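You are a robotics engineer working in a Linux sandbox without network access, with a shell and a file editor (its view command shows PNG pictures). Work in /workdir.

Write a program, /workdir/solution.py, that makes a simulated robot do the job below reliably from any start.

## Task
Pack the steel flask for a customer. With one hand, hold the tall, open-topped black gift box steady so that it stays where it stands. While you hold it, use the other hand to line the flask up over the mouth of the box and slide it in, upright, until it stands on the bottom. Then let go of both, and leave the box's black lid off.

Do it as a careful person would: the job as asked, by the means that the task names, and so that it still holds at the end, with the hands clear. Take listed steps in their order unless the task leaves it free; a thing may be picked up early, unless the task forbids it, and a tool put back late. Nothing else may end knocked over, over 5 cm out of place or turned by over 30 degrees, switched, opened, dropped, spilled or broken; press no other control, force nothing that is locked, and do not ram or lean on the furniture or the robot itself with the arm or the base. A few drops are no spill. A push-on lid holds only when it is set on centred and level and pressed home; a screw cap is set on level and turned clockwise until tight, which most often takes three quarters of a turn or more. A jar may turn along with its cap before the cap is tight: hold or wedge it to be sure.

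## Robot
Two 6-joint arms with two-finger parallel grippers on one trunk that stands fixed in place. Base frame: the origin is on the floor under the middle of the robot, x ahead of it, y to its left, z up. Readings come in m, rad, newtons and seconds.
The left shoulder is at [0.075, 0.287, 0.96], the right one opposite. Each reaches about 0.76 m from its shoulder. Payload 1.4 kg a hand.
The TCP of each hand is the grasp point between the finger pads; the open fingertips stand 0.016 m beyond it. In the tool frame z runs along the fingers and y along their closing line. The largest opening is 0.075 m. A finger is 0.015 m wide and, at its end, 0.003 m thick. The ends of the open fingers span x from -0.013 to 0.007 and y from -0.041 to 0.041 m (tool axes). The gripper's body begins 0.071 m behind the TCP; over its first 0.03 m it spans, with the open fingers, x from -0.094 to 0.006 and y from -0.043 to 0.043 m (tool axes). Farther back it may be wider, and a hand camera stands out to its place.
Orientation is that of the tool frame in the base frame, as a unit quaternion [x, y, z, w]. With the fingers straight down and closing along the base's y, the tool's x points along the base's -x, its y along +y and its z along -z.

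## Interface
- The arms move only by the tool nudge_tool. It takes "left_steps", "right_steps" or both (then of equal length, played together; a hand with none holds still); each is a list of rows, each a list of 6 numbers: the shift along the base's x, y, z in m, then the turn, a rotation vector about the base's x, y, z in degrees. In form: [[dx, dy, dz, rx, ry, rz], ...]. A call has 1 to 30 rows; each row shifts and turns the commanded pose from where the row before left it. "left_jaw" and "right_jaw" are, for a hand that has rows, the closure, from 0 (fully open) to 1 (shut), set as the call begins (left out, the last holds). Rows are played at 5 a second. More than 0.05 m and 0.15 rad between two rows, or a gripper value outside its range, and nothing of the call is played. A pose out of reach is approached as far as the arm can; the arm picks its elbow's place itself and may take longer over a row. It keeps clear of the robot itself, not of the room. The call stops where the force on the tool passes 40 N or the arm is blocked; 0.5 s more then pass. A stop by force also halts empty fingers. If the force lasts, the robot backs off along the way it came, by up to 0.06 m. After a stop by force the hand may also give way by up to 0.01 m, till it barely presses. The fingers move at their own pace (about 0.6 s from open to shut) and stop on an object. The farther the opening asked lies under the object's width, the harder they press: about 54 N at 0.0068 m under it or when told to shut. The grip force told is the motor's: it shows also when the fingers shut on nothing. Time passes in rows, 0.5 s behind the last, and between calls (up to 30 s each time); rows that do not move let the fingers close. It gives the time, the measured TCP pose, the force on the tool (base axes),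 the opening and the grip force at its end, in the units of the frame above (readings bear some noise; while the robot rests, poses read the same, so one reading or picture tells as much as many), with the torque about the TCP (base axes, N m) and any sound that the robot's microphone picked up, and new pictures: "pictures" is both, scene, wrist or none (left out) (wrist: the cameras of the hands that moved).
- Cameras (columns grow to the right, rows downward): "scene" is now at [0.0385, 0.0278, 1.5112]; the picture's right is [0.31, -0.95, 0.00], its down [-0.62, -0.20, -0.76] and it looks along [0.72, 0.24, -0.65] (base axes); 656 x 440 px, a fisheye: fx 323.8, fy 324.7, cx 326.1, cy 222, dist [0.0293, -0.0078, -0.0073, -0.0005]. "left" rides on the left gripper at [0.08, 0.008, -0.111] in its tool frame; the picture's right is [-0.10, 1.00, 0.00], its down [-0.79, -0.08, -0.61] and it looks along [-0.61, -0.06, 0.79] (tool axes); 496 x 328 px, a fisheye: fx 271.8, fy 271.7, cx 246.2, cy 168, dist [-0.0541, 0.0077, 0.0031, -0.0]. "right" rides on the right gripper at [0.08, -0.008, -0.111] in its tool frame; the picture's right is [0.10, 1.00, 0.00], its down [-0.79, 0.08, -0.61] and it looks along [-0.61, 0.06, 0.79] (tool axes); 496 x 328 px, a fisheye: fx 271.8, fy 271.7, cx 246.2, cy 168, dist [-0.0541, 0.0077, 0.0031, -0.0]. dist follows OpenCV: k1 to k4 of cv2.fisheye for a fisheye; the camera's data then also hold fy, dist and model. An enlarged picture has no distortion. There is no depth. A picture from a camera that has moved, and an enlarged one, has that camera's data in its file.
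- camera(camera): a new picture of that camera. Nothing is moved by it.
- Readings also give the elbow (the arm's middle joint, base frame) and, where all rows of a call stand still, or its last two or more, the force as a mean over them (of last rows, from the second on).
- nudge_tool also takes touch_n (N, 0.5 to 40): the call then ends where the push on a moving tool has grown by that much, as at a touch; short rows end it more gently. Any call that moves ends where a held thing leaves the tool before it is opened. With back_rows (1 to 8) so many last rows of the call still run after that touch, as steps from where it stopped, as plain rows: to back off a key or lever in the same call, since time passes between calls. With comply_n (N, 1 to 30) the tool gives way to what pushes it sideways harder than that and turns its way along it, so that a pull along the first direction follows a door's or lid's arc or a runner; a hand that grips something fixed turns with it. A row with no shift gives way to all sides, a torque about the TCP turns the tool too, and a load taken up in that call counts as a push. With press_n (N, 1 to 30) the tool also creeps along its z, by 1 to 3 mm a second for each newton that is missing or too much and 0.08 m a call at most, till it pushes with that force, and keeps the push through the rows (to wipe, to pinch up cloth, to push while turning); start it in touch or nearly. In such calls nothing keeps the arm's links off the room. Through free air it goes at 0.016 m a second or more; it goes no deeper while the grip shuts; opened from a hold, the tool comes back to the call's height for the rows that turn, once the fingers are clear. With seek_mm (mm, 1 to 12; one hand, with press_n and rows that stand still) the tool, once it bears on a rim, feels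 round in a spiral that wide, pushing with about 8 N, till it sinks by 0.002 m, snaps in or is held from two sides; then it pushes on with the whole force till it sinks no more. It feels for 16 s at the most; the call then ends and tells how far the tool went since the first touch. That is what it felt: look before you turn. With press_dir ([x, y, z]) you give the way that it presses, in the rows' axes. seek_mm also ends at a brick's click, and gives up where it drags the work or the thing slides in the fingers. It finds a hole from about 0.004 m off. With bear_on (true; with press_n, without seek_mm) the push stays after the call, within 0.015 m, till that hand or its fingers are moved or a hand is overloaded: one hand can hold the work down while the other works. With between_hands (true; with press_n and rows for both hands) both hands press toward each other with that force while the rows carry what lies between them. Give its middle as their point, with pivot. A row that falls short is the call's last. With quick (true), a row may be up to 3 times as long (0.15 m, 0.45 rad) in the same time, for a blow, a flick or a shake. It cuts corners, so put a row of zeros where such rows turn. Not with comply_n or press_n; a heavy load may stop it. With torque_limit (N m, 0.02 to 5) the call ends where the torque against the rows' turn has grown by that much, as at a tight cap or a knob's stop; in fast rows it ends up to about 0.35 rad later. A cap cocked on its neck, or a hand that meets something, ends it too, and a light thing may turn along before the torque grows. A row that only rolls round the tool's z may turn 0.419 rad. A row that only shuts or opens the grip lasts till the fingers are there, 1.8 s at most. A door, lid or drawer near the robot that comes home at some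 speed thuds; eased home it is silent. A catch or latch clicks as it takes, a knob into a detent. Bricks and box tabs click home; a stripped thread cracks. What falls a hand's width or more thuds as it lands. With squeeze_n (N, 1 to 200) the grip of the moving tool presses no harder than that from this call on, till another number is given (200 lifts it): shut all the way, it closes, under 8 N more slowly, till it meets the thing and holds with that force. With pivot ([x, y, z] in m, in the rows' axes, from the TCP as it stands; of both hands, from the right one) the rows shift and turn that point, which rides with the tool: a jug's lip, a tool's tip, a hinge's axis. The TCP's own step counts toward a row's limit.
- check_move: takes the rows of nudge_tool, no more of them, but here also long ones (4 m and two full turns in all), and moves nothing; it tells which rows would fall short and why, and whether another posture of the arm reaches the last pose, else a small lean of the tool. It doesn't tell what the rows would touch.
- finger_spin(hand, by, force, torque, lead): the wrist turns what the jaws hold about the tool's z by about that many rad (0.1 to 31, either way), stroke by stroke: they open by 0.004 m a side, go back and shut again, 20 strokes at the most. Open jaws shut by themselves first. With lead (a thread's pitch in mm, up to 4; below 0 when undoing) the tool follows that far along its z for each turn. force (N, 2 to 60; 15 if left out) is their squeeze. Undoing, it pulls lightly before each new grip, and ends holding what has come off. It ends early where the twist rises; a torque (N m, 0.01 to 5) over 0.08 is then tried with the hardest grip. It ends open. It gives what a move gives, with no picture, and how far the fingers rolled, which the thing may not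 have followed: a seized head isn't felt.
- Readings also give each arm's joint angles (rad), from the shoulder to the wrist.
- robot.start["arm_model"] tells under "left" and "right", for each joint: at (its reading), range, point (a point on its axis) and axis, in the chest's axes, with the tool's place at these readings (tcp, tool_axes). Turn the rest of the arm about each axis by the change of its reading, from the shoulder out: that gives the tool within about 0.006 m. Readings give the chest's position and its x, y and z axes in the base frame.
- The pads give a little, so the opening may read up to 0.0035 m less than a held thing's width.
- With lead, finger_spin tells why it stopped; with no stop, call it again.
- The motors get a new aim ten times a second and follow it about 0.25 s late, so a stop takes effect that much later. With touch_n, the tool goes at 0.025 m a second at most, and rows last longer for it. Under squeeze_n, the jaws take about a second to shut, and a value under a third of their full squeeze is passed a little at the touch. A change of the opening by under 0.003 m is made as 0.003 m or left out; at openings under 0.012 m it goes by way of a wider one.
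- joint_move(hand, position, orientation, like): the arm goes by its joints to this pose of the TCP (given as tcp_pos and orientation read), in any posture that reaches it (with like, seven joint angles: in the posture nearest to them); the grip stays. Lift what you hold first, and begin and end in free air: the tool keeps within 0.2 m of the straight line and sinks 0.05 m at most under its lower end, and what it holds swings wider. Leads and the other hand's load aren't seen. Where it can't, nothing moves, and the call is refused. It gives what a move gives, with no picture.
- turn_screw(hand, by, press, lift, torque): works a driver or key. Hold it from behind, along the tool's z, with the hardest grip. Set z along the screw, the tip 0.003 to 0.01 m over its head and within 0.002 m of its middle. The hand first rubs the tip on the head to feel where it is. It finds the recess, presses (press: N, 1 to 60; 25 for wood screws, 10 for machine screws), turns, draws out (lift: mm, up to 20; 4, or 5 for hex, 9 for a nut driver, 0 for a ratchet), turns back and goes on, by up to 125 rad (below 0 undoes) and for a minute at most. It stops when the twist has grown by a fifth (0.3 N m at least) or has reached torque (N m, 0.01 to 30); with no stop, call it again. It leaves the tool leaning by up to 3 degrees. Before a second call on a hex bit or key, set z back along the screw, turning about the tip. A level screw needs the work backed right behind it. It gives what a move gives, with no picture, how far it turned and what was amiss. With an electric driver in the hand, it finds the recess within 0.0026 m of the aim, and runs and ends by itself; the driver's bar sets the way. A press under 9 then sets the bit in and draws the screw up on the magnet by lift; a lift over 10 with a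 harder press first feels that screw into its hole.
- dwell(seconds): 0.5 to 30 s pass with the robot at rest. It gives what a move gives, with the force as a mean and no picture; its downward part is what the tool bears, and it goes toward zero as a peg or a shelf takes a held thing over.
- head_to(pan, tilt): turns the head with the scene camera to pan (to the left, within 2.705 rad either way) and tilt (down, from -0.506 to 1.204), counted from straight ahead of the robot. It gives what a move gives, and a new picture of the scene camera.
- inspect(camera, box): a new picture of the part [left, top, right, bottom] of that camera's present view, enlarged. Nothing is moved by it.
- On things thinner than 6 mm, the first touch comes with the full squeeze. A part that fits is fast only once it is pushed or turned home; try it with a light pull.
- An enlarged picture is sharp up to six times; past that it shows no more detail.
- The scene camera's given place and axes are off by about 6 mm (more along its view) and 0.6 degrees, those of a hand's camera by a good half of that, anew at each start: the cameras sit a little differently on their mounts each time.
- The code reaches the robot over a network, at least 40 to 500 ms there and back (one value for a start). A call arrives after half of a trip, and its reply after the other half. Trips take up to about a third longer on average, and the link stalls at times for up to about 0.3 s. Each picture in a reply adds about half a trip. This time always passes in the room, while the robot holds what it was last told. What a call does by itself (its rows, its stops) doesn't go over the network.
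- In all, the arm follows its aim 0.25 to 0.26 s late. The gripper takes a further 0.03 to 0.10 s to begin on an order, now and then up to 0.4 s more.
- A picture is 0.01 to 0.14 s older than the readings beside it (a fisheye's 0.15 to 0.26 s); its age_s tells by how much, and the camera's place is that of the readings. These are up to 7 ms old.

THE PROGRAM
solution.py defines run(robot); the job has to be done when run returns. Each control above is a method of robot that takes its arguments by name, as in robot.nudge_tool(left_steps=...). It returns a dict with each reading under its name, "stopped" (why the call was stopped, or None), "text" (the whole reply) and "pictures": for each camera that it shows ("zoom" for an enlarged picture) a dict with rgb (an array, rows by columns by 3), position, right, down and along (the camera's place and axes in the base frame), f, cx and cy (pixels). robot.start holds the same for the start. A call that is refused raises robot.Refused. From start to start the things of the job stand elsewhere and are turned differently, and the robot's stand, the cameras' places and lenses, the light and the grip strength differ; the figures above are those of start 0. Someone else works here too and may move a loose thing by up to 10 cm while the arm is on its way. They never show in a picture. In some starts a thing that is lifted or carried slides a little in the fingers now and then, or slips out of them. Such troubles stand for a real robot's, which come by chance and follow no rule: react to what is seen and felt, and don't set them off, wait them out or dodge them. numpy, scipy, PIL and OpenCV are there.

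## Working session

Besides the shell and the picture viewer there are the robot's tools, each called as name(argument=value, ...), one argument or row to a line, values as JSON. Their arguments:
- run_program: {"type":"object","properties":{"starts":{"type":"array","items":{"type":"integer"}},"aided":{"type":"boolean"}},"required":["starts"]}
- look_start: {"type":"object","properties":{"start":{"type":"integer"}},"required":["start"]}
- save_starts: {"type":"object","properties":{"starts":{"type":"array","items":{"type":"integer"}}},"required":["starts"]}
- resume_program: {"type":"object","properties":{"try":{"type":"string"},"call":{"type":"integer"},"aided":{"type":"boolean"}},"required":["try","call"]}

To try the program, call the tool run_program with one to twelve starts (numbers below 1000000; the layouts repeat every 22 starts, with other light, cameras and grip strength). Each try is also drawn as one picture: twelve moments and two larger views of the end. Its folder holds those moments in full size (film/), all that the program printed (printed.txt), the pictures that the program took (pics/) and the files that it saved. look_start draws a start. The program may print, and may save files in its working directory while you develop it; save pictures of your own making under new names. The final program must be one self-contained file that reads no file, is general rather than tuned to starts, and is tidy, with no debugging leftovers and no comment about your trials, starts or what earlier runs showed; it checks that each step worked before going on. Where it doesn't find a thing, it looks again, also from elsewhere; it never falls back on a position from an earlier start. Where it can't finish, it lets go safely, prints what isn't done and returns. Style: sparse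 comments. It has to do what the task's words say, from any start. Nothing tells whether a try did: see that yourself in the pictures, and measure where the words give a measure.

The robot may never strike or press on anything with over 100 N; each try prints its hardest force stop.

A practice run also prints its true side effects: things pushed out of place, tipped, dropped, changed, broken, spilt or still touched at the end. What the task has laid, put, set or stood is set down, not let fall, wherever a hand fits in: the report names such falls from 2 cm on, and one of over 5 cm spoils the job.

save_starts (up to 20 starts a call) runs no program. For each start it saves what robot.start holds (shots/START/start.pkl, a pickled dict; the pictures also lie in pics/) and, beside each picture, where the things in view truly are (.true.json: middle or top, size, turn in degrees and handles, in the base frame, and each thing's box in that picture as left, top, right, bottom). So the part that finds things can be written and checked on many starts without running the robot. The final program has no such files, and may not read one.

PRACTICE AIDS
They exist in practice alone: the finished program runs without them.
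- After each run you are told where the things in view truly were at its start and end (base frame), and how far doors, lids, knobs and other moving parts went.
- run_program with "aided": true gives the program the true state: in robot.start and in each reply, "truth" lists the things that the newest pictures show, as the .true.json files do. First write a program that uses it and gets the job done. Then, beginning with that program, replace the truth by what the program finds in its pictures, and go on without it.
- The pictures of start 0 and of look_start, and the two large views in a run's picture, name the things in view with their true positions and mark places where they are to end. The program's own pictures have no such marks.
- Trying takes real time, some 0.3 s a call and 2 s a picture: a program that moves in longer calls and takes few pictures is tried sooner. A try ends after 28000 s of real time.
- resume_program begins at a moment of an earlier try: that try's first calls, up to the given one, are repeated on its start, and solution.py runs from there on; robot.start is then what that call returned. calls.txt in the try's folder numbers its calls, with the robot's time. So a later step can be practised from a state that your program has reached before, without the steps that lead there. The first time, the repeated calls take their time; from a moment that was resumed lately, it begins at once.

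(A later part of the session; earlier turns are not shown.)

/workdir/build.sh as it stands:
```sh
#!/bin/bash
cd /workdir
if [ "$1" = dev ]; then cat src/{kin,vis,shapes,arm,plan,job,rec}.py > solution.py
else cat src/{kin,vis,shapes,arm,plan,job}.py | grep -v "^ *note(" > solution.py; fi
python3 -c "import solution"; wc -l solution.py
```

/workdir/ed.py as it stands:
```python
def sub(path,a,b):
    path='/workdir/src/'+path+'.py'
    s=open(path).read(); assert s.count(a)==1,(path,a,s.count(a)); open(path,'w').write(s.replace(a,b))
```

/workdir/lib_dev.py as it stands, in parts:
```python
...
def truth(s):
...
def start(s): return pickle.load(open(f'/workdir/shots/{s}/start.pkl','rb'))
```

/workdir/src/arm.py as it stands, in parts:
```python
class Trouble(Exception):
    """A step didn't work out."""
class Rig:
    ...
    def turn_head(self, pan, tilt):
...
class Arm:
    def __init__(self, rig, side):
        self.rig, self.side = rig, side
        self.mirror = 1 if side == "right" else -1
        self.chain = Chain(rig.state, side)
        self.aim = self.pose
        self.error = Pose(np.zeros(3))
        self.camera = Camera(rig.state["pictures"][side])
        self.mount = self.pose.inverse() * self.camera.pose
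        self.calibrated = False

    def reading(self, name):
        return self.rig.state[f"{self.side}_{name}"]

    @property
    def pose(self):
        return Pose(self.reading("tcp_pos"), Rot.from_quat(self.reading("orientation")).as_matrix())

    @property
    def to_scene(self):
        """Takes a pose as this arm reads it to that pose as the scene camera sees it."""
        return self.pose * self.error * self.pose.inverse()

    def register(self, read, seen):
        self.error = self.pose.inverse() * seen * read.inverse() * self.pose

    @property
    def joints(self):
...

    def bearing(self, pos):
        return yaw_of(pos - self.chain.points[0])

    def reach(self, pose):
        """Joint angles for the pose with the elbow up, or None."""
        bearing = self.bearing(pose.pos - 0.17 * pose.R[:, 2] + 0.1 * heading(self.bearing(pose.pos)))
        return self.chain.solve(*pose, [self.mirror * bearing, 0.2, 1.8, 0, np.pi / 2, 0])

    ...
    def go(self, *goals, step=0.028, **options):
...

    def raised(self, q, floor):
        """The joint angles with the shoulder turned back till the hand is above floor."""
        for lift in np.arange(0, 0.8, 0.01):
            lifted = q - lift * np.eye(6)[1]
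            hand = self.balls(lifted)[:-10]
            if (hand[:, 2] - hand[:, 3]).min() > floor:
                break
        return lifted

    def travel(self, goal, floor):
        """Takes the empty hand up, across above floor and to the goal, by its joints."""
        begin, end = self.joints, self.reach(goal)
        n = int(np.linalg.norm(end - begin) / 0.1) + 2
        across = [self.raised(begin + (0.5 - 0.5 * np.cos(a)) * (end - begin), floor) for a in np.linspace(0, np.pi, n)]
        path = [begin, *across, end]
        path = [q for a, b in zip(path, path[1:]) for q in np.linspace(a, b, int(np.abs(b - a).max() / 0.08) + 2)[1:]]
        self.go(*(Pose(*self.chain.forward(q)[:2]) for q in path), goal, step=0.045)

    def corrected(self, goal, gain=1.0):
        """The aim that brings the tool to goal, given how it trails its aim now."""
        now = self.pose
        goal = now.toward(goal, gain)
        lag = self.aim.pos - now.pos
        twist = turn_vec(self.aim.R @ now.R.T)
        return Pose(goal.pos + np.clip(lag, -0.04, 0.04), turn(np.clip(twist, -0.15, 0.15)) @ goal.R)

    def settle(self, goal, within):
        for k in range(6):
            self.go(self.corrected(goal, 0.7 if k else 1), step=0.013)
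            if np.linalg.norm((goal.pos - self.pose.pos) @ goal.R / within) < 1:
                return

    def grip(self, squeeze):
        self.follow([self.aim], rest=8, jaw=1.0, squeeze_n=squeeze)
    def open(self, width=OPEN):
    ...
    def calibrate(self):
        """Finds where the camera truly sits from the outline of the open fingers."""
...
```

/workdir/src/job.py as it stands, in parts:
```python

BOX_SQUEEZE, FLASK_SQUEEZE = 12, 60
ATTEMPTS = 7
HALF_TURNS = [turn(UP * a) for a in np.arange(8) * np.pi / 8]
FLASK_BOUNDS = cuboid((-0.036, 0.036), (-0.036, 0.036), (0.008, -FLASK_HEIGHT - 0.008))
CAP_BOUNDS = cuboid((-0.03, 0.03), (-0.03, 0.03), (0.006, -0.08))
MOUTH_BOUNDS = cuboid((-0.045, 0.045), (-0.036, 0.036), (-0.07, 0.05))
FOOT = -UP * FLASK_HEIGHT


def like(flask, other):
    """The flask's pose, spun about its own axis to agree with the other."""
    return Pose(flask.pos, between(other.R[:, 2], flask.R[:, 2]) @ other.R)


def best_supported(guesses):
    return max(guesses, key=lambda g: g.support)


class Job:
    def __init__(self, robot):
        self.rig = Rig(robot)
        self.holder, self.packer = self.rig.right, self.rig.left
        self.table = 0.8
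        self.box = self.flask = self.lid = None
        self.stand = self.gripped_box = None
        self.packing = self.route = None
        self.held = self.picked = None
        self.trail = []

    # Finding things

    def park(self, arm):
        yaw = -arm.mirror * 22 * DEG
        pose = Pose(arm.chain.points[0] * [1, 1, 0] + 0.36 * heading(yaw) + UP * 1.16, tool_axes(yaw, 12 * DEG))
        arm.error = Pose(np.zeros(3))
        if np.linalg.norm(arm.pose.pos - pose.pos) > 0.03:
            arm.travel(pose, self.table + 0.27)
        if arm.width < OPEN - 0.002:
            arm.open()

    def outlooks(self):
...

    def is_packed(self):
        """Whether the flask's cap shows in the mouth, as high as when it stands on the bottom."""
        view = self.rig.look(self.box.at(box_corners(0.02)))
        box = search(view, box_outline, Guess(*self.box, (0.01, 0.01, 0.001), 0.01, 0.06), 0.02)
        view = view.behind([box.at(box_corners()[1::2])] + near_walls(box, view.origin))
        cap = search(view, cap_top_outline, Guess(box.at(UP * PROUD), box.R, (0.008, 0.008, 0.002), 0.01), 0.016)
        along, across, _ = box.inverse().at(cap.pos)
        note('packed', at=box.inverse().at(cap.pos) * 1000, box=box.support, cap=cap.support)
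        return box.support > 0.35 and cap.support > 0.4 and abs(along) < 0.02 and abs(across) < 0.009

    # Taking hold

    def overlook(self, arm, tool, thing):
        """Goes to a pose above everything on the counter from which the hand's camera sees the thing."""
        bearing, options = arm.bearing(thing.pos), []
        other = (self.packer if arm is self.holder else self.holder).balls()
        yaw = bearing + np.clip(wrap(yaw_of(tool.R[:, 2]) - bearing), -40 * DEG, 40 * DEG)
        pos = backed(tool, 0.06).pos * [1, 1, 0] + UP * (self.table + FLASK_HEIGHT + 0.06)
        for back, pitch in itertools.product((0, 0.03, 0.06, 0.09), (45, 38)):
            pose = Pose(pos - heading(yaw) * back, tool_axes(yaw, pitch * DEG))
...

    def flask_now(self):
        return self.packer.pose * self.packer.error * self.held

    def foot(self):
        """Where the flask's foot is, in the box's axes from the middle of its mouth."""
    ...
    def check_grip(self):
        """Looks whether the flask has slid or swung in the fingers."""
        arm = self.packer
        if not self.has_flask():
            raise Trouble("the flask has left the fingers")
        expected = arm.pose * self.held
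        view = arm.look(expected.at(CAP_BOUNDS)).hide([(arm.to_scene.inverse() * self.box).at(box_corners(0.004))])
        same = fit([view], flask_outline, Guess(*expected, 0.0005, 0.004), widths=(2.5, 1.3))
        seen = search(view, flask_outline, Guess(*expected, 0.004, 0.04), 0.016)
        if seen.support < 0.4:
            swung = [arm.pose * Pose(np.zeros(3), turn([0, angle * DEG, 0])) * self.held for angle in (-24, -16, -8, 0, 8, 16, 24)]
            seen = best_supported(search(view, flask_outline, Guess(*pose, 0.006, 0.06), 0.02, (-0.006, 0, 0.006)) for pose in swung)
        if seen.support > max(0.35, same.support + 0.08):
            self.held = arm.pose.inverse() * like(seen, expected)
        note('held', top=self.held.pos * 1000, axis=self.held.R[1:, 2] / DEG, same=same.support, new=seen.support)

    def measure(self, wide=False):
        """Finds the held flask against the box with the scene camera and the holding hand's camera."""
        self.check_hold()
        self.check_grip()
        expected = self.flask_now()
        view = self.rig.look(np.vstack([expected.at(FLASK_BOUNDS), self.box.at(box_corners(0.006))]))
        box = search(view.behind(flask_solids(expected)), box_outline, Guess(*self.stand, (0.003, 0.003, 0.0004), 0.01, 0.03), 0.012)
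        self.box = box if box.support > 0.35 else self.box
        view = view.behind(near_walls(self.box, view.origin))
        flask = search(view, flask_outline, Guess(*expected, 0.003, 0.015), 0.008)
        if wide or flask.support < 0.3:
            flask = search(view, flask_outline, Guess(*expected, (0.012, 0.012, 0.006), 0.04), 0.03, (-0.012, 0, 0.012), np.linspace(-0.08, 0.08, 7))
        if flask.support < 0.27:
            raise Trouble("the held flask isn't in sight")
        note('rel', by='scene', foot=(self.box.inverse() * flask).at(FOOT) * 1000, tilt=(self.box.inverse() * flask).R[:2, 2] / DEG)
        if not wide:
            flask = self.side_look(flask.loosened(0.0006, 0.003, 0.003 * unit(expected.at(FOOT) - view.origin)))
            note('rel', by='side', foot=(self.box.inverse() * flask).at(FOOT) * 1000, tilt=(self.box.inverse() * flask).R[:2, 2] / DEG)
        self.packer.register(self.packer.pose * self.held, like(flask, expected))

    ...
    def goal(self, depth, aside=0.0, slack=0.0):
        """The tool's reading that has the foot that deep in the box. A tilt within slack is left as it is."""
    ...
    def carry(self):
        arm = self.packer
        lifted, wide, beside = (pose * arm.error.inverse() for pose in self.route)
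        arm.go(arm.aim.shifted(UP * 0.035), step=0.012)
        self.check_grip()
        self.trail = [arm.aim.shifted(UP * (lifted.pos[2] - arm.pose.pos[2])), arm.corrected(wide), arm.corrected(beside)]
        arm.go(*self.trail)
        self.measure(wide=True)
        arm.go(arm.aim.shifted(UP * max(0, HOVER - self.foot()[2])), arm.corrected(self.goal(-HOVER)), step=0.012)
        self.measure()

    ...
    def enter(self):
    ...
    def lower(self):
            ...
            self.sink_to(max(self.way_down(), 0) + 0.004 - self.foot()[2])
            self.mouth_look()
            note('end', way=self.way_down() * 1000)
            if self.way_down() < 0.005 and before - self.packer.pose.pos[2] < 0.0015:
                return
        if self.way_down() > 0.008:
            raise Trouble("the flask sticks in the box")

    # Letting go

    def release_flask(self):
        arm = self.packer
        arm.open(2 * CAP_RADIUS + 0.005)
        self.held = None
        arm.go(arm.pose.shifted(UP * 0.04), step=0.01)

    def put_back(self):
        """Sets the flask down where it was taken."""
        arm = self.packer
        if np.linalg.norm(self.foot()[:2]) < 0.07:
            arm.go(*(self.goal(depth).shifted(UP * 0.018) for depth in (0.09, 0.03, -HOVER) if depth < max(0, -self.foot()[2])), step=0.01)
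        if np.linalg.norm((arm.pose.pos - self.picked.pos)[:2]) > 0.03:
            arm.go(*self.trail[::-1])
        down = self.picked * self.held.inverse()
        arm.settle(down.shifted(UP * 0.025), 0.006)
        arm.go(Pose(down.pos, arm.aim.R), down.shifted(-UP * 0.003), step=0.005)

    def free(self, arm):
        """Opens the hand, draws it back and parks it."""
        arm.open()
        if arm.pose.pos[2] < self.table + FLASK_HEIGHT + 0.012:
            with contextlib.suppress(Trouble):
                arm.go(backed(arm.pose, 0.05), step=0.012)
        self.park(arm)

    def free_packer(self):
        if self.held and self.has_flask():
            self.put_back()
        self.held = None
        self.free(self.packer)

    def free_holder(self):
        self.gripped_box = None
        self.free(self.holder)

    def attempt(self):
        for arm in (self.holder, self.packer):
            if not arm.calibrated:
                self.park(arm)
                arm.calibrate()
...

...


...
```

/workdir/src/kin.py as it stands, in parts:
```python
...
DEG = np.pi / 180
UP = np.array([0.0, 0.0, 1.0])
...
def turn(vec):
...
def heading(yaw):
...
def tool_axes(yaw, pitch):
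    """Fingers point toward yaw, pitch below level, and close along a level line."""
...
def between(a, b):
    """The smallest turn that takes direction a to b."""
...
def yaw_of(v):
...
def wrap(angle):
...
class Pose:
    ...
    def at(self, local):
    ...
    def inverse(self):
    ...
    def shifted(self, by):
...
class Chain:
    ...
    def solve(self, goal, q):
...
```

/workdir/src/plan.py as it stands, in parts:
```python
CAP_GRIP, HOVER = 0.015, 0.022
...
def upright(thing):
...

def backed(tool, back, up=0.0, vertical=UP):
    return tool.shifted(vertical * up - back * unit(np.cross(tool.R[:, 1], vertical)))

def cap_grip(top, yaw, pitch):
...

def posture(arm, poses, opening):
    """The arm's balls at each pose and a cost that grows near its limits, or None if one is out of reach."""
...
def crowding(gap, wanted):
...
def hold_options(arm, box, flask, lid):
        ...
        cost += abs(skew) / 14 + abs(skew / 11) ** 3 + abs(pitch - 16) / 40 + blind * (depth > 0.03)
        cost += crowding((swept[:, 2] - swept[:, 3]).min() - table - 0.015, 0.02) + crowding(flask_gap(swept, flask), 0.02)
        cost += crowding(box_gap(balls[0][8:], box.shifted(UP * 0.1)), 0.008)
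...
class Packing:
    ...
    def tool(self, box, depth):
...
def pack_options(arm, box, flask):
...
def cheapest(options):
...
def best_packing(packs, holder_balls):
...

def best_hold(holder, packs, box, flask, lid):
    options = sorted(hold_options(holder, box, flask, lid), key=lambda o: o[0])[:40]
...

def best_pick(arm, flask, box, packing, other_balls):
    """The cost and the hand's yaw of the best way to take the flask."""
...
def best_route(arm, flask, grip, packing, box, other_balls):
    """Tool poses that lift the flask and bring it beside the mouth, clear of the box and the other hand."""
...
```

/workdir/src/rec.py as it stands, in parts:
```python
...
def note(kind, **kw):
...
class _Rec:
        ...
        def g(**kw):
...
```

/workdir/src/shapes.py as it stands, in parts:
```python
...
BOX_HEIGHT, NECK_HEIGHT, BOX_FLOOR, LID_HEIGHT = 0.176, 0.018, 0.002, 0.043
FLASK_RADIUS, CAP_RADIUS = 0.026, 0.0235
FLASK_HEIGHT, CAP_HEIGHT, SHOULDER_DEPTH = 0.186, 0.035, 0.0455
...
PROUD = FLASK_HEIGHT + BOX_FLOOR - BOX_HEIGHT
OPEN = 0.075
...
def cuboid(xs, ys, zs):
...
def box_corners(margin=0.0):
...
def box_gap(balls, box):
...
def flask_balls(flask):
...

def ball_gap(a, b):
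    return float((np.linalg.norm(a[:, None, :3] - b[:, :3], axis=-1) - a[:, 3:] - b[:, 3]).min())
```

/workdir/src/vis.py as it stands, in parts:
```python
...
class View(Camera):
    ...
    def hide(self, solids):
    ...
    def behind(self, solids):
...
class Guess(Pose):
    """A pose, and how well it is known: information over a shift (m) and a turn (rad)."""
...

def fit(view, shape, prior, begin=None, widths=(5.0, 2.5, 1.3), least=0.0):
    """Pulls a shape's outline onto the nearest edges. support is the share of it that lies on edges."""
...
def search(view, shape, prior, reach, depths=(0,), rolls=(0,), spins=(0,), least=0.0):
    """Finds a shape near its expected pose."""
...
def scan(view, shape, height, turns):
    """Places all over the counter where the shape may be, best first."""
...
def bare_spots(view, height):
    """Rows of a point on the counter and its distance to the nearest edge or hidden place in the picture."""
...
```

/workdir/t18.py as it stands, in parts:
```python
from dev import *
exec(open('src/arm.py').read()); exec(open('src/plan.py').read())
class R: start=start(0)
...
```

View /workdir/pics/m.png

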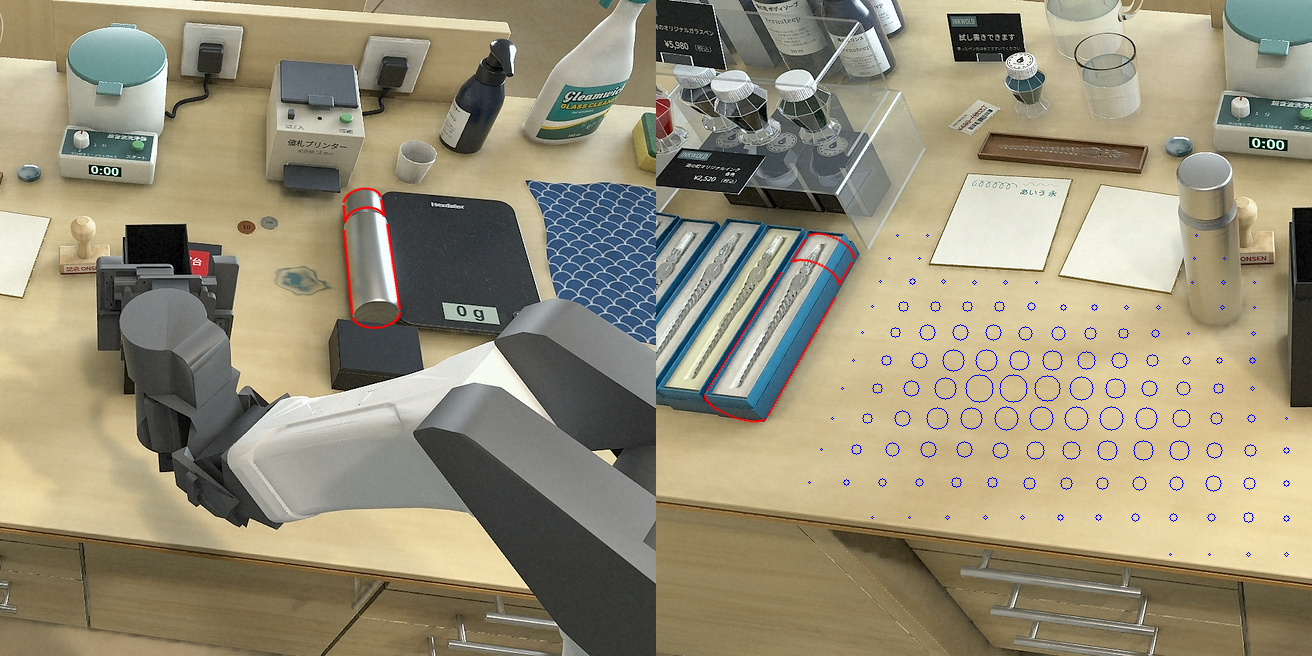

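```bash
cd /workdir && python3 - <<'EOF'
from ed import *
# --- arm
sub('arm','''        self.calibrated = False

''','''        self.calibrated = False
        self.held = None

''')
sub('arm','''self.chain.solve(*pose, [self.mirror * bearing, 0.2, 1.8, 0, np.pi / 2, 0])''','''self.chain.solve(pose, np.array([self.mirror * bearing, 0.2, 1.8, 0, np.pi / 2, 0]))''')
s=open('src/arm.py').read()
a=s.index('    def raised('); b=s.index('    def corrected(')
s=s[:a]+'''    def raised(self, q, floor):
        """The joint angles that have the hand and its load straight over their place at q, and above floor."""
        for _ in range(30):
            pose, balls = self.chain.pose(q), self.balls(q)[:-10]
            if self.held:
                balls = np.vstack([balls, flask_balls(pose * self.held)])
            missing = floor - lowest(balls)
            if missing < 0.001:
                break
            q = self.chain.step(pose.shifted(UP * min(missing, 0.02)), q, 0.003)[0]
        return q

    def travel(self, goal, floor):
        """Takes the hand up, across above floor and down to the goal, by its joints."""
        def climb(q):
            return [q] + [self.raised(q, floor - below) for below in (0.2, 0.15, 0.1, 0.05)]

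        begin, end = self.chain.solve(self.aim, self.joints), self.reach(goal)
        begin = self.joints if begin is None else begin
        if end is None:
            raise Trouble(f"a place is out of the {self.side} arm's reach")
        n = int(np.linalg.norm(end - begin) / 0.1) + 2
        across = [self.raised(begin + (0.5 - 0.5 * np.cos(a)) * (end - begin), floor) for a in np.linspace(0, np.pi, n)]
        path, pace = climb(begin) + across + climb(end)[::-1], 0.04 if self.held else 0.08
        path = [q for a, b in zip(path, path[1:]) for q in np.linspace(a, b, int(np.ceil(np.abs(b - a).max() / pace)) + 1)[1:]]
        self.go(*map(self.chain.pose, path), goal, step=0.045)

    def take_weight(self):
        """Lifts the flask off the counter, with the aim ahead of the arm's sag so that it isn't tilted or dragged."""
        R = turn(-0.055 * heading(self.bearing(self.aim.pos) + np.pi / 2)) @ self.aim.R
        self.go(Pose(self.aim.pos + UP * 0.02, R), Pose(self.aim.pos + UP * 0.045, R), step=0.01)

'''+s[b:]
s=s.replace('''    def bearing(self, pos):''','''    @property
    def other(self):
        return self.rig.left if self is self.rig.right else self.rig.right

    def bearing(self, pos):''')
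open('src/arm.py','w').write(s)
sub('shapes','''def ball_gap(a, b):''','''def lowest(balls):
    return float((balls[:, 2] - balls[:, 3]).min())


def ball_gap(a, b):''')
sub('plan','''crowding((swept[:, 2] - swept[:, 3]).min() - table''','''crowding(lowest(swept) - table''')
sub('plan','''def backed(tool, back, up=0.0, vertical=UP):
''','''def stands(thing):
    return thing.R[2, 2] > 0.7


def spinless(flask):
    """The flask's pose with a set turn about its own axis: none when it stands, x downward when it lies."""
    axis = flask.R[:, 2]
    return Pose(flask.pos, between(UP, axis) if stands(flask) else tool_axes(yaw_of(axis), -np.arcsin(axis[2])))


def backed(tool, back, up=0.0, vertical=UP):
    """The tool drawn back from a thing: on the level, or along its fingers if they point steeply down."""
    if tool.R[2, 2] < -0.68:
        return tool.shifted(tool.R[:, 2] * (back + up) / tool.R[2, 2])
''')
sub('plan','''def posture(arm, poses, opening):''','''def body_grip(depth, pitch, yaw=0.0):
    """A grip from above on the lying flask, in its spinless axes."""
    return Pose([-0.006, 0, -depth], tool_axes(0, 0).T @ tool_axes(yaw, pitch))


def posture(arm, poses, opening):''')
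open('src/plan.py','a').write('''

def best_way(arm, packs, flask, box, other_balls):
    """The cost, packing, yaw of the pick and route for the packing arm."""
    pack_cost, packing = best_packing(packs, other_balls)
    pick_cost, yaw = best_pick(arm, flask, box, packing, other_balls) if packing else (np.inf, None)
    if yaw is None:
        return np.inf, None, None, None
    route_cost, route = best_route(arm, flask, cap_grip(flask.pos, yaw, packing.pitch), packing, box, other_balls)
    return pack_cost + pick_cost + route_cost, packing, yaw, route


def best_job(packer, box, flask, lid):
    """The cost of the whole job with that arm packing, and the other arm's hold."""
    holder, packs = packer.other, pack_options(packer, box, flask)
    holds = sorted(hold_options(holder, upright(box), flask, lid), key=lambda o: o[0])[:40]
    if not holds:
        return np.inf, None
    cost, hold, balls = min(holds, key=lambda o: o[0] + best_packing(packs, o[2])[0])
    return cost + best_way(packer, packs, flask, box, balls)[0], hold


def handling(arm, tool, box, lid):
    """The cost of taking or leaving the flask with the tool there."""
    found = posture(arm, [tool, backed(tool, 0.05)], OPEN)
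    if found is None:
        return np.inf
    swept = np.vstack(found[0])
    cost = 0.4 * found[1] + crowding(lowest(found[0][0][8:]) - box.pos[2] + BOX_HEIGHT - 0.01, 0.015)
    return cost + sum(3 * crowding(box_gap(swept, thing), 0.015) for thing in (box, lid) if thing)


def best_shift(arm, flask, box, lid, spots):
    """The cost, grip and new pose for moving the flask. spots are rows of a point, its room and its cost.

    A lying flask that no grip can stand up is first laid so that one can.
    """
    flask, bearing = spinless(flask), arm.bearing(flask.pos)
    if stands(flask):
        grips = [(abs(yaw) / 100, cap_grip(np.zeros(3), bearing + yaw * DEG, 15 * DEG)) for yaw in range(-60, 61, 20)]
    else:
        grips = [(abs(pitch - 100) / 60 + 20 * abs(depth - 0.08), body_grip(depth, pitch * DEG, yaw))
                 for depth, pitch, yaw in itertools.product((0.065, 0.1, 0.135), (105, 95, 80, 65, 50), (0, np.pi))]
    grips = [(cost + handling(arm, flask * grip, box, lid), grip) for cost, grip in grips]
    for_standing = sorted(spots[spots[:, 3] > 0.055], key=lambda s: s[4])[:24:3]
    for_lying = sorted(spots[spots[:, 3] > 0.07], key=lambda s: abs(np.linalg.norm((s[:3] - arm.chain.points[0])[:2]) - 0.36) - 3 * s[3])[:4]
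    places = [(spot[4], Pose(spot[:3] + UP * FLASK_HEIGHT), a) for spot in for_standing for a in (0,)]
    if not stands(flask):
        places += [(9 - 20 * spot[3], Pose(spot[:3] + [FLASK_HEIGHT / 2, 0, FLASK_RADIUS], tool_axes(0, 0)), a * DEG)
                   for spot in for_lying for a in (0, 95, -95)]
    options = []
    for (grip_cost, grip), (place_cost, place, twist) in itertools.product((g for g in grips if g[0] < 12), places):
        middle = place.at(-UP * FLASK_HEIGHT / 2)
        spin = arm.bearing(middle) + twist + np.pi / 2 - yaw_of((place * grip).R[:, 1])
        place = Pose(middle, turn(UP * spin)) * place.shifted(-middle)
        cost = grip_cost + place_cost + handling(arm, place * grip, box, lid) + 3 * crowding(box_gap(flask_balls(place), box), 0.04)
        if cost < np.inf and not stands(place):
            cost += handling(arm, place * body_grip(0.065, 100 * DEG), box, lid)
        options.append((cost, grip, place))
    return min(options, key=lambda o: o[0], default=(np.inf, None, None))
''')
sub('plan',''', a) for spot in for_standing for a in (0,)]''',''', 0.0) for spot in for_standing]''')
s=open('src/plan.py').read()
a=s.index('def best_hold('); b=s.index('def best_pick(')
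open('src/plan.py','w').write(s[:a]+s[b:])
EOF
python3 - <<'EOF'
s=open('/workdir/src/job.py').read()
head='''

BOX_SQUEEZE, FLASK_SQUEEZE = 12, 60
ROUNDS = 8
HALF_TURNS = [turn(UP * a) for a in np.arange(8) * np.pi / 8]
LYING_TURNS = [tool_axes(a, 0) for a in np.arange(0, 360, 4) * DEG]
FLASK_BOUNDS = cuboid((-0.036, 0.036), (-0.036, 0.036), (0.008, -FLASK_HEIGHT - 0.008))
CAP_BOUNDS = cuboid((-0.03, 0.03), (-0.03, 0.03), (0.006, -0.08))
MOUTH_BOUNDS = cuboid((-0.045, 0.045), (-0.036, 0.036), (-0.07, 0.05))
FOOT = -UP * FLASK_HEIGHT


def like(flask, other):
    """The flask's pose, spun about its own axis to agree with the other."""
    return Pose(flask.pos, between(other.R[:, 2], flask.R[:, 2]) @ other.R)


def best_supported(guesses):
    return max(guesses, key=lambda g: g.support, default=None)


def wide_search(view, flask):
    return search(view, flask_outline, Guess(*flask, (0.012, 0.012, 0.006), 0.04), 0.03, (-0.012, 0, 0.012), np.linspace(-0.08, 0.08, 7))


class Job:
    def __init__(self, robot):
        self.rig = Rig(robot)
        self.packer = self.rig.left
        self.table = 0.8
        self.box = self.flask = self.lid = None
        self.stand = self.gripped_box = None
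        self.packing = self.route = self.picked = None
        self.trail, self.backdrop = [], []

    @property
    def holder(self):
        return self.packer.other

    # Finding things

    def park(self, arm):
        yaw = -arm.mirror * 22 * DEG
        pose = Pose(arm.chain.points[0] * [1, 1, 0] + 0.36 * heading(yaw) + UP * 1.16, tool_axes(yaw, 12 * DEG))
        arm.error = Pose(np.zeros(3))
        if np.linalg.norm(arm.pose.pos - pose.pos) > 0.03:
            arm.travel(pose, self.table + 0.27)

    def outlooks(self):
        """Pictures of the counter, first from the head and then from the hands, each with a way to look closer."""
        heights = (self.table, self.table + 0.19)
        for pan, strips in ((0, ((-0.02, 0.38), (-0.38, 0.08))), (0.3, ((0.15, 0.5), (-0.15, 0.2))), (-0.3, ((-0.5, -0.15), (-0.2, 0.15)))):
            self.rig.turn_head(pan, 0.92)
            yield [self.rig.look(cuboid((0.28, 0.68), ys, heights)) for ys in strips], self.rig.look
        self.rig.turn_head(0.0, 0.92)
        for arm in (self.packer, self.holder):
            yaw = arm.mirror * 35 * DEG
            arm.travel(Pose(arm.chain.points[0] * [1, 1, 0] + 0.33 * heading(yaw) + UP * 1.13, tool_axes(yaw, 60 * DEG)), self.table + 0.27)
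            yield [arm.look(cuboid((0.28, 0.68), (-0.4, 0.4), heights))], arm.look
            self.park(arm)

    def novelty(self, shape, place):
        """A place's support, less what the counter showed there while the flask still stood."""
        if stands(place):
            return place.support
        before = [fit(tile, shape, Guess(*place, 0.002, 0.01), widths=(1.5, 0.9), least=0.85).support for tile in self.backdrop]
        return place.support - 0.8 * max(before, default=0)

    def find(self, outlook, shape, height, bounds, turns, enough, hidden=()):
        """Scans the counter, then confirms and measures the best places in a close picture."""
        tiles, look = outlook
        places = [(self.novelty(shape, g), g) for tile in tiles for g in scan(tile.behind(hidden), shape, self.table + height, turns)]
        tried = []
        for novelty, place in sorted(places, key=lambda p: -p[0]):
            if len(tried) < 3 and novelty > 0.45 * enough and all(np.linalg.norm(place.pos - p) > 0.03 for p in tried):
                tried.append(place.pos)
                view = look(place.at(bounds)).hide(hidden)
                prior = Guess(*(upright(place) if stands(place) else place), 0.012, 0.01, 0.1)
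                found = search(view, shape, prior, 0.008, depths=(-0.012, 0, 0.012), least=0.75)
                if found.support > enough:
                    return found
        return None

    def find_box(self, outlook):
        box = self.find(outlook, box_outline, BOX_HEIGHT, box_corners(0.012), HALF_TURNS, 0.55)
        if box:
            self.box, self.table = box, box.pos[2] - BOX_HEIGHT
            lids = [g for tile in outlook[0] for g in scan(tile.behind([box.at(box_corners())]), lid_outline, self.table + LID_HEIGHT, HALF_TURNS)]
            self.lid = best_supported(g for g in lids if g.support > 0.45)
        return box

    def survey(self):
        box = None
        for outlook in self.outlooks():
            box = box or self.find_box(outlook)
            if box is None:
                continue
            hidden = [box.at(box_corners())]
            self.flask = (self.find(outlook, flask_outline, FLASK_HEIGHT, FLASK_BOUNDS, [np.eye(3)], 0.37, hidden)
                          or self.find(outlook, flask_outline, FLASK_RADIUS, FLASK_BOUNDS, LYING_TURNS, 0.42, hidden))
            if self.flask:
                self.backdrop = self.backdrop or (outlook[0] if stands(self.flask) else [])
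                self.let_go()
                return
        raise Trouble(f"the {'flask' if box else 'box'} isn't in sight")

    # Taking hold

    def overlook(self, arm, tool, thing):
        """A pose above everything near the thing from which the hand's camera sees it."""
        if not stands(thing):
            return backed(tool, 0.085)
        bearing, options = arm.bearing(thing.pos), []
        yaw = bearing + np.clip(wrap(yaw_of(tool.R[:, 2]) - bearing), -40 * DEG, 40 * DEG)
        pos = backed(tool, 0.06).pos * [1, 1, 0] + UP * (self.table + FLASK_HEIGHT + 0.06)
        for back, pitch in itertools.product((0, 0.03, 0.06, 0.09), (45, 38)):
            pose = Pose(pos - heading(yaw) * back, tool_axes(yaw, pitch * DEG))
            found = posture(arm, [pose], OPEN)
            if found:
                options.append((found[1] + 20 * back - pitch / 25 + crowding(ball_gap(found[0][0], arm.other.balls()), 0.04), pose))
        if not options:
            raise Trouble("a thing is out of reach")
        return cheapest(options)[1]

    def sight(self, arm, shape, expected, wide):
        if shape is flask_outline and stands(expected):
            bounds, spins = CAP_BOUNDS, (0,)
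        else:
            bounds, spins = FLASK_BOUNDS if shape is flask_outline else box_corners(0.006), (-0.1, -0.05, 0, 0.05, 0.1)
        if wide:
            view = arm.look(expected.at(bounds * [1.6, 1.6, 1] + UP * 0.02))
            found = search(view, shape, Guess(*expected, 0.015, 0.06, 0.1), 0.04, np.linspace(-0.024, 0.024, 5), np.linspace(-0.09, 0.09, 5), spins)
        else:
            view = arm.look(expected.at(bounds))
            found = search(view, shape, Guess(*expected, 0.005, 0.02, 0.06), 0.012, (-0.006, 0, 0.006), (-0.02, 0, 0.02), spins)
        if found.support < 0.4:
            raise Trouble("a thing isn't where it was")
        return found

    def approach(self, arm, shape, thing, grip, standoff, within):
        """Closes in by stages, looking after each. Gives the thing's pose as this arm reads it."""
        def station(seen, back, up=0.0):
            return backed((spinless(seen) if shape is flask_outline else seen) * grip, back, up, seen.R[:, 2])

        arm.travel(self.overlook(arm, station(thing, 0), thing), self.table + FLASK_HEIGHT + 0.04)
        seen = self.sight(arm, shape, thing, True)
        arm.settle(station(seen, 0.055, 0.015), 0.02)
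        seen = self.sight(arm, shape, seen, True)
        for back in (standoff, 0):
            for _ in range(3):
                arm.settle(station(seen, back), within)
                seen = self.sight(arm, shape, seen, False)
                miss = arm.pose.inverse() * station(seen, back)
                if np.abs(miss.pos / within)[[1] if back else [0, 1, 2]].max() < 1.8:
                    break
            else:
                raise Trouble(f"the {arm.side} hand doesn't get into place")
        return seen

    def hold_box(self, hold):
        arm = self.holder
        note('hold', skew=hold.skew / DEG, pitch=hold.pitch / DEG, depth=hold.depth)
        seen = self.approach(arm, box_outline, self.box, hold.grip, 0.038, np.array([0.004, 0.0012, 0.003]))
        arm.grip(BOX_SQUEEZE)
        self.check_hold()
        seen = self.sight(arm, box_outline, seen, False)
        if np.linalg.norm((seen.pos - self.box.pos)[:2]) > 0.018:
            self.box = upright(seen.shifted(UP * (self.box.pos[2] - seen.pos[2])))
        arm.register(seen, self.box)
        view = self.rig.look(self.box.at(box_corners(0.025)))
        box = search(view, box_outline, Guess(*self.box, (0.01, 0.01, 0.001), 0.004, 0.06), 0.025, spins=(-0.08, 0, 0.08))
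        if box.support < 0.35:
            raise Trouble("the held box isn't in sight")
        arm.register(seen, box)
        self.box, self.stand, self.gripped_box = box, box, seen

    def check_hold(self):
        if not 0.058 < self.holder.width < 0.0735:
            raise Trouble("the box isn't in the fingers")

    def take_flask(self, grip):
        arm = self.packer
        within = np.array([0.0015, 0.002, 0.002] if stands(self.flask) else [0.004, 0.002, 0.003])
        seen = self.approach(arm, flask_outline, self.flask, grip, 0.03 if stands(self.flask) else 0.04, within)
        arm.grip(FLASK_SQUEEZE)
        if not self.has_flask():
            raise Trouble("the fingers missed the flask")
        self.picked, self.trail = self.sight(arm, flask_outline, seen, False), []
        arm.held = arm.pose.inverse() * self.picked
        if stands(self.flask):
            resting = Pose([*self.picked.pos[:2], self.table + FLASK_HEIGHT], self.box.R)
        else:
            resting = Pose([*self.picked.pos[:2], self.table + FLASK_RADIUS], tool_axes(yaw_of(self.picked.R[:, 2]), 0))
        arm.register(self.picked, like(resting, self.picked))
        arm.take_weight()
        self.check_grip()

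    # Moving a fallen or badly placed flask

    def shift_flask(self, wanted):
        """Stands the flask on bare counter near the wanted place, or lays it so that this can be done next."""
        spots = bare_spots(self.rig.look(cuboid((0.24, 0.66), (-0.42, 0.42), [self.table])), self.table)
        spots = np.column_stack([spots, 15 * np.linalg.norm(spots[:, :2] - wanted[:2], axis=1)])
        cost, grip, place, arm = cheapest((*best_shift(arm, self.flask, self.box, self.lid, spots), arm) for arm in (self.packer, self.holder))
        note('shift', cost=float(cost), arm=arm.side, grip=grip and grip.pos * 1000, place=place and place.pos * 1000, axis=place and place.R[:, 2])
        if cost > 25:
            raise Trouble("no hand can get at the flask")
        self.packer = arm
        self.take_flask(grip)
        arm.travel((place * grip).shifted(UP * 0.07), self.table + BOX_HEIGHT + 0.04)
        arm.error = Pose(np.zeros(3))
        expected = self.flask_now()
        seen = wide_search(self.rig.look(expected.at(FLASK_BOUNDS * 1.2)), expected)
        if seen.support > 0.35:
            arm.register(expected, like(seen, expected))
        self.set_down(like(place, expected) * arm.held.inverse() * arm.error.inverse())

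    def set_down(self, tool):
        arm = self.packer
        arm.settle(tool.shifted(UP * 0.025), 0.006)
        arm.go(Pose(tool.pos + UP * 0.012, arm.aim.R), tool.shifted(-UP * 0.003), step=0.005)
        self.open_on_flask()

    # Following the held flask

    def has_flask(self):
        return 2 * CAP_RADIUS - 0.004 < self.packer.width < 2 * FLASK_RADIUS + 0.002

'''
a=s.index('    def flask_now(self):'); b=s.index('    # Letting go')
mid=s[a:b]
tail='''    # Letting go

    def open_on_flask(self):
        self.packer.open(self.packer.width + 0.0065)
        self.packer.held = None

    def put_back(self):
        """Sets the flask down where it was taken."""
        arm = self.packer
        down = self.picked * arm.held.inverse()
        if self.trail and np.linalg.norm(self.foot()[:2]) < 0.07:
            depths = [depth for depth in (0.09, 0.03) if depth < -self.foot()[2]] + [-HOVER]
            arm.go(*(self.goal(depth).shifted(UP * 0.018) for depth in depths), step=0.01)
        if np.linalg.norm((arm.pose.pos - down.pos)[:2]) > 0.03:
            if self.trail:
                arm.go(*self.trail[::-1], step=CARRY_STEP)
            else:
                arm.travel(down.shifted(UP * 0.06), self.table + BOX_HEIGHT + 0.04)
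        self.set_down(down)

    def free(self, arm):
        """Sets down what the hand carries, opens it, draws it back and parks it."""
        if arm.held and self.has_flask():
            self.put_back()
        arm.held = None
        if arm.width < OPEN - 0.002:
            arm.open()
        if arm.pose.pos[2] < self.table + FLASK_HEIGHT + 0.012 and arm.calibrated:
            with contextlib.suppress(Trouble):
                arm.go(backed(arm.pose, 0.05), step=0.012)
        self.park(arm)

    def let_go(self):
        self.free(self.packer)
        self.free(self.holder)

    # The whole job

    def pack(self, hold):
        self.hold_box(hold)
        arm = self.packer
        _, self.packing, yaw, self.route = best_way(arm, pack_options(arm, self.box, self.flask), self.flask, self.box, self.holder.balls())
        if self.route is None:
            raise Trouble("the flask can't be brought over the box")
        note('packing', cost=_, **{k: v / DEG for k, v in vars(self.packing).items()})
        self.take_flask(cap_grip(np.zeros(3), yaw, self.packing.pitch))
        self.carry()
        self.enter()
        self.lower()
        self.open_on_flask()
        arm.go(arm.pose.shifted(UP * 0.04), step=0.01)

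    def advance(self):
        """One round: looks, then packs the flask, or first moves it to where it can be packed from."""
        self.let_go()
        for arm in (self.holder, self.packer):
            if not arm.calibrated:
                arm.calibrate()
        self.survey()
        arm = self.rig.left if yaw_of(self.flask.pos) > yaw_of(self.box.pos) else self.rig.right
        cost, hold = best_job(arm, facing(self.box, arm.other), self.flask, self.lid) if stands(self.flask) else (np.inf, None)
        note('job', cost=float(cost), arm=arm.side)
        if cost > TOO_HARD:
            options = []
            for other in (arm, arm.other):
                beside = Pose(self.box.at(UP * PROUD) - [0.03, other.mirror * 0.17, 0])
                options.append((best_job(other, facing(self.box, other.other), beside, self.lid)[0], beside.pos))
            better, wanted = cheapest(options)
            if better < cost - 4:
                self.shift_flask(wanted)
                return
        if cost == np.inf:
            raise Trouble("the box is out of reach")
        self.packer, self.box = arm, facing(self.box, arm.other)
        self.pack(hold)

    def run(self):
        for _ in range(ROUNDS):
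            for step in (self.advance, self.let_go):
                try:
                    step()
                except Trouble as why:
                    print(f"Trouble: {why}")
            if self.picked and self.is_packed():
                break
        else:
            print("Not done: the flask isn't packed.")
        for arm in (self.packer, self.holder):
            try:
                self.free(arm)
            except Trouble as why:
                print(f"Not done: the {arm.side} hand may not be clear: {why}")


def run(robot):
    Job(robot).run()
'''
mid=mid.replace('self.held','self.packer.held').replace('arm.pose * self.packer.held','arm.pose * arm.held').replace('self.packer.held = arm.pose','arm.held = arm.pose').replace(')) * self.packer.held for angle',')) * arm.held for angle')
mid=mid.replace('fit([view], ','fit(view, ')
mid=mid.replace('''search(view, flask_outline, Guess(*expected, (0.012, 0.012, 0.006), 0.04), 0.03, (-0.012, 0, 0.012), np.linspace(-0.08, 0.08, 7))''','wide_search(view, expected)')
mid=mid.replace('''        arm.go(arm.aim.shifted(UP * 0.035), step=0.012)
        self.check_grip()
''','').replace('arm.go(*self.trail)','arm.go(*self.trail, step=CARRY_STEP)')
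mid=mid.replace("arm.look(expected.at(CAP_BOUNDS))","arm.look(expected.at(CAP_BOUNDS if stands(self.picked) else FLASK_BOUNDS))")
packed=s[s.index('    def is_packed('):s.index('    # Taking hold')]
head=head.replace('    # Taking hold\n',packed+'    # Taking hold\n').replace('ROUNDS = 8\n','CARRY_STEP = 0.014\nROUNDS, TOO_HARD = 8, 12\n')
open('/workdir/src/job.py','w').write(head+mid+tail)
import sys; sys.path.insert(0,'/workdir')
from ed import *
sub('plan','''def stands(thing):''','''def facing(box, arm):
    """The box's pose with its x pointing away from the arm."""
    return box if box.R[:, 0] @ heading(arm.bearing(box.pos)) > 0 else Pose(box.pos, box.R * [-1, -1, 1])


def stands(thing):''')
sub('job','''            if self.picked and self.is_packed():
                break
''','''            if self.picked and self.is_packed():
                print("The flask stands in the box.")
                break
''')
EOF
cd /workdir; ./build.sh dev
cat > t9.py <<'EOF'
from dev import *
exec(open('src/arm.py').read()); exec(open('src/plan.py').read())
class R: start=start(0)
rig=Rig(R); K,H=rig.left,rig.right
def layout(s):
    T=truth(s); P=lambda n,h:Pose(np.array(T[n]['centre'])+UP*h/2,turn(UP*T[n]['yaw']*DEG)) if n in T else None
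    return P('tall gift box',.176),P('steel flask',.186),P('black box lid',.043)
if __name__=='__main__':
  for s in range(22):
    t0=time.time(); box,flask,lid=layout(s); box=facing(box,H)
    c,h=best_job(K,box,flask,lid); balls=H.balls(H.reach(box*h.grip),0.064)
    c2,p,y,r=best_way(K,pack_options(K,box,flask),flask,box,balls)
    print(f'{s} c{c:.1f} sk{h.skew/DEG:.0f} p{h.pitch/DEG:.0f} d{h.depth} | y{p.yaw/DEG:.0f} p{p.pitch/DEG:.0f} l{p.lean/DEG:.0f} s{p.swing/DEG:.0f} side {(yaw_of(flask.pos)-yaw_of(box.pos))/DEG:.0f} {time.time()-t0:.0f}s')
EOF
python3 t9.py | paste - -
```

```text
1460 solution.py
0 c6.3 sk-7 p16 d0.03 | y0 p0 l6 s0 side 39 3s	1 c0.9 sk0 p16 d0.03 | y-15 p15 l0 s0 side 20 2s
2 c0.6 sk0 p16 d0.03 | y0 p15 l0 s0 side 22 3s	3 c3.1 sk7 p12 d0.03 | y-45 p15 l0 s-15 side 30 3s
4 c1.1 sk0 p16 d0.03 | y-30 p15 l0 s0 side 15 3s	5 c0.7 sk0 p16 d0.03 | y0 p15 l0 s0 side 21 3s
6 c0.6 sk0 p16 d0.03 | y0 p15 l0 s0 side 12 3s	7 c1.4 sk0 p8 d0.03 | y-45 p15 l0 s0 side 11 3s
8 c2.4 sk7 p12 d0.03 | y-60 p15 l0 s0 side 22 3s	9 c1.1 sk0 p16 d0.03 | y0 p15 l0 s0 side 42 3s
10 c7.9 sk14 p12 d0.05 | y-60 p10 l0 s0 side 35 3s	11 c1.3 sk0 p8 d0.03 | y-45 p15 l0 s0 side 12 2s
12 c4.9 sk0 p24 d0.03 | y-15 p0 l0 s-30 side 50 4s	13 c1.1 sk0 p16 d0.03 | y0 p20 l0 s0 side 27 2s
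14 c0.8 sk0 p16 d0.03 | y0 p15 l0 s0 side 31 2s	15 c1.4 sk0 p16 d0.03 | y-45 p15 l0 s0 side 41 3s
16 c1.2 sk0 p16 d0.03 | y0 p15 l0 s0 side 42 3s	17 c0.9 sk0 p16 d0.03 | y-15 p15 l0 s0 side 23 2s
18 c1.7 sk0 p24 d0.03 | y-45 p15 l0 s0 side 35 3s	19 c1.8 sk0 p16 d0.03 | y-60 p10 l0 s0 side 26 3s
20 c1.2 sk0 p16 d0.03 | y0 p15 l0 s0 side 47 2s	21 c1.1 sk0 p16 d0.03 | y-30 p15 l0 s0 side 26 2s
```

run_program(
  starts=[117,122],
  aided=true,
)

```text
start 117: the program crashed; ended at 21 s after 5 calls; force stops 0; side effects: none; picture: runs/012_start117/film.png
truly, at the start (base frame, m): tall gift box middle [0.501, -0.045, 0.88], turned -178.0 degrees; steel flask middle [0.574, 0.059, 0.885], turned 142.0 degrees; black box lid middle [0.493, -0.286, 0.813], turned -97.0 degrees; ink pad lid middle [0.632, -0.077, 0.807], turned to -0.0 degrees (shut 0.0, open 120.0); ink pad middle [0.635, -0.077, 0.798], turned -97.0 degrees; souvenir stamp middle [0.643, 0.033, 0.831], turned -87.0 degrees; writing board middle [0.668, 0.151, 0.793], turned -101.0 degrees; pen box middle [0.543, 0.469, 0.809], turned -97.0 degrees
truly, at the end (base frame, m): tall gift box middle [0.501, -0.045, 0.88], turned -178.0 degrees; steel flask middle [0.574, 0.059, 0.885], turned 142.0 degrees; glass pen middle [0.543, 0.469, 0.821], turned -97.0 degrees; pen box middle [0.543, 0.469, 0.809], turned -97.0 degrees; glass pen middle [0.552, 0.514, 0.821], turned -97.0 degrees; pen box lid middle [0.543, 0.469, 0.802], turned -97.0 degrees; pen box middle [0.55, 0.514, 0.809], turned -97.0 degrees; pen box lid middle [0.55, 0.514, 0.802], turned -97.0 degrees; glass pen middle [0.557, 0.558, 0.821], turned -97.0 degrees; ink bottle cap middle [0.732, 0.47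, 0.938], turned -87.0 degrees; pen box middle [0.559, 0.558, 0.809], turned -97.0 degrees; black box lid middle [0.493, -0.286, 0.813], turned -97.0 degrees; price card middle [0.739, 0.564, 0.994], turned -100.0 degrees; pen box lid middle [0.559, 0.558, 0.802], turned -97.0 degrees; ink bottle cap middle [0.73, 0.532, 0.938], turned -69.0 degrees; card holder middle [0.74, 0.564, 0.984], turned -100.0 degrees
truly, parts that move: ink pad lid turns from 0 (shut) to 120 (open) degrees: -0 at the start, -0 to -0 on the way, -0 at the end; parcel scale tare button slides from 0 (shut) to 2 (open) mm: -0 at the start, -0 to -0 on the way, -0 at the end
Traceback (most recent call last):
  File "solution.py", line 1458, in run
    _run(_Rec(robot))
    ~~~~^^^^^^^^^^^^^
  File "solution.py", line 1412, in run
    Job(robot).run()
    ~~~~~~~~~~~~~~^^
  File "solution.py", line 1396, in run
    step()
    ~~~~^^
  File "solution.py", line 1373, in advance
    arm.calibrate()
    ~~~~~~~~~~~~~^^
  File "solution.py", line 692, in calibrate
    best = max((fit([view], lambda eye: rows, prior, prior.shifted(d), (6, 3, 1.5, 1)) for d in shifts), key=lambda g: g.support)
  File "solution.py", line 692, in <genexpr>
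    best = max((fit([view], lambda eye: rows, prior, prior.shifted(d), (6, 3, 1.5, 1)) for d in shifts), key=lambda g: g.support)
                ~~~^^^^^^^^^^^^^^^^^^^^^^^^^^^^^^^^^^^^^^^^^^^^^^^^^^^^^^^^^^^^^^^^^^^
  File "solution.py", line 274, in fit
    points, uv, normal, weight, dark, full = view.trace(shape, pos, R, least)
                                             ^^^^^^^^^^
AttributeError: 'list' object has no attribute 'trace'

start 122: the program crashed; ended at 19 s after 5 calls; force stops 0; side effects: none; picture: runs/012_start122/film.png
truly, at the start (base frame, m): tall gift box middle [0.411, -0.296, 0.893], turned 177.0 degrees; steel flask middle [0.528, 0.136, 0.898], turned -83.0 degrees; tall gift box inside top [0.411, -0.296, 0.807], turned 177.0 degrees; black box lid middle [0.539, -0.341, 0.826], turned -95.0 degrees
truly, at the end (base frame, m): tall gift box middle [0.411, -0.296, 0.893], turned 177.0 degrees; steel flask middle [0.528, 0.136, 0.898], turned -83.0 degrees; tall gift box inside top [0.411, -0.296, 0.807], turned 177.0 degrees; black box lid middle [0.539, -0.341, 0.826], turned -95.0 degrees; glass pen middle [0.562, 0.416, 0.834], turned -95.0 degrees; glass pen middle [0.57, 0.46, 0.834], turned -95.0 degrees; pen box middle [0.562, 0.416, 0.822], turned -95.0 degrees; pen box middle [0.568, 0.461, 0.822], turned -95.0 degrees; parcel scale tare button middle [0.603, -0.517, 0.824], slid to -0.0 (shut 0.0, open 0.002); glass pen middle [0.573, 0.505, 0.834], turned -95.0 degrees; pen box lid middle [0.562, 0.416, 0.815], turned -95.0 degrees; pen box lid middle [0.568, 0.461, 0.815], turned -95.0 degrees; pen box middle [0.575, 0.505, 0.822], turned -95.0 degrees; glass pen middle [0.571, 0.553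, 0.834], turned -95.0 degrees; pen box lid middle [0.575, 0.505, 0.815], turned -95.0 degrees; price card middle [0.754, 0.517, 1.007], turned -98.0 degrees
truly, parts that move: parcel scale tare button slides from 0 (shut) to 2 (open) mm: -0 at the start, -0 to -0 on the way, -0 at the end
Traceback (most recent call last):
  File "solution.py", line 1458, in run
    _run(_Rec(robot))
    ~~~~^^^^^^^^^^^^^
  File "solution.py", line 1412, in run
    Job(robot).run()
    ~~~~~~~~~~~~~~^^
  File "solution.py", line 1396, in run
    step()
    ~~~~^^
  File "solution.py", line 1373, in advance
    arm.calibrate()
    ~~~~~~~~~~~~~^^
  File "solution.py", line 692, in calibrate
    best = max((fit([view], lambda eye: rows, prior, prior.shifted(d), (6, 3, 1.5, 1)) for d in shifts), key=lambda g: g.support)
  File "solution.py", line 692, in <genexpr>
    best = max((fit([view], lambda eye: rows, prior, prior.shifted(d), (6, 3, 1.5, 1)) for d in shifts), key=lambda g: g.support)
                ~~~^^^^^^^^^^^^^^^^^^^^^^^^^^^^^^^^^^^^^^^^^^^^^^^^^^^^^^^^^^^^^^^^^^^
  File "solution.py", line 274, in fit
    points, uv, normal, weight, dark, full = view.trace(shape, pos, R, least)
                                             ^^^^^^^^^^
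AttributeError: 'list' object has no attribute 'trace'
```

```bash
cd /workdir && grep -n "fit(\[" src/{arm,job,vis,plan}.py; sed -i 's/fit(\[view\], /fit(view, /' src/arm.py; grep -n "self\.held\|best_hold" src/job.py src/plan.py; ./build.sh dev; python3 -m pyflakes solution.py 2>&1 | head; ls runs | tail -3
```

```text
src/arm.py:195:        best = max((fit([view], lambda eye: rows, prior, prior.shifted(d), (6, 3, 1.5, 1)) for d in shifts), key=lambda g: g.support)
1460 solution.py
python3.13: No module named pyflakes
011_start131
012_start117
012_start122
```

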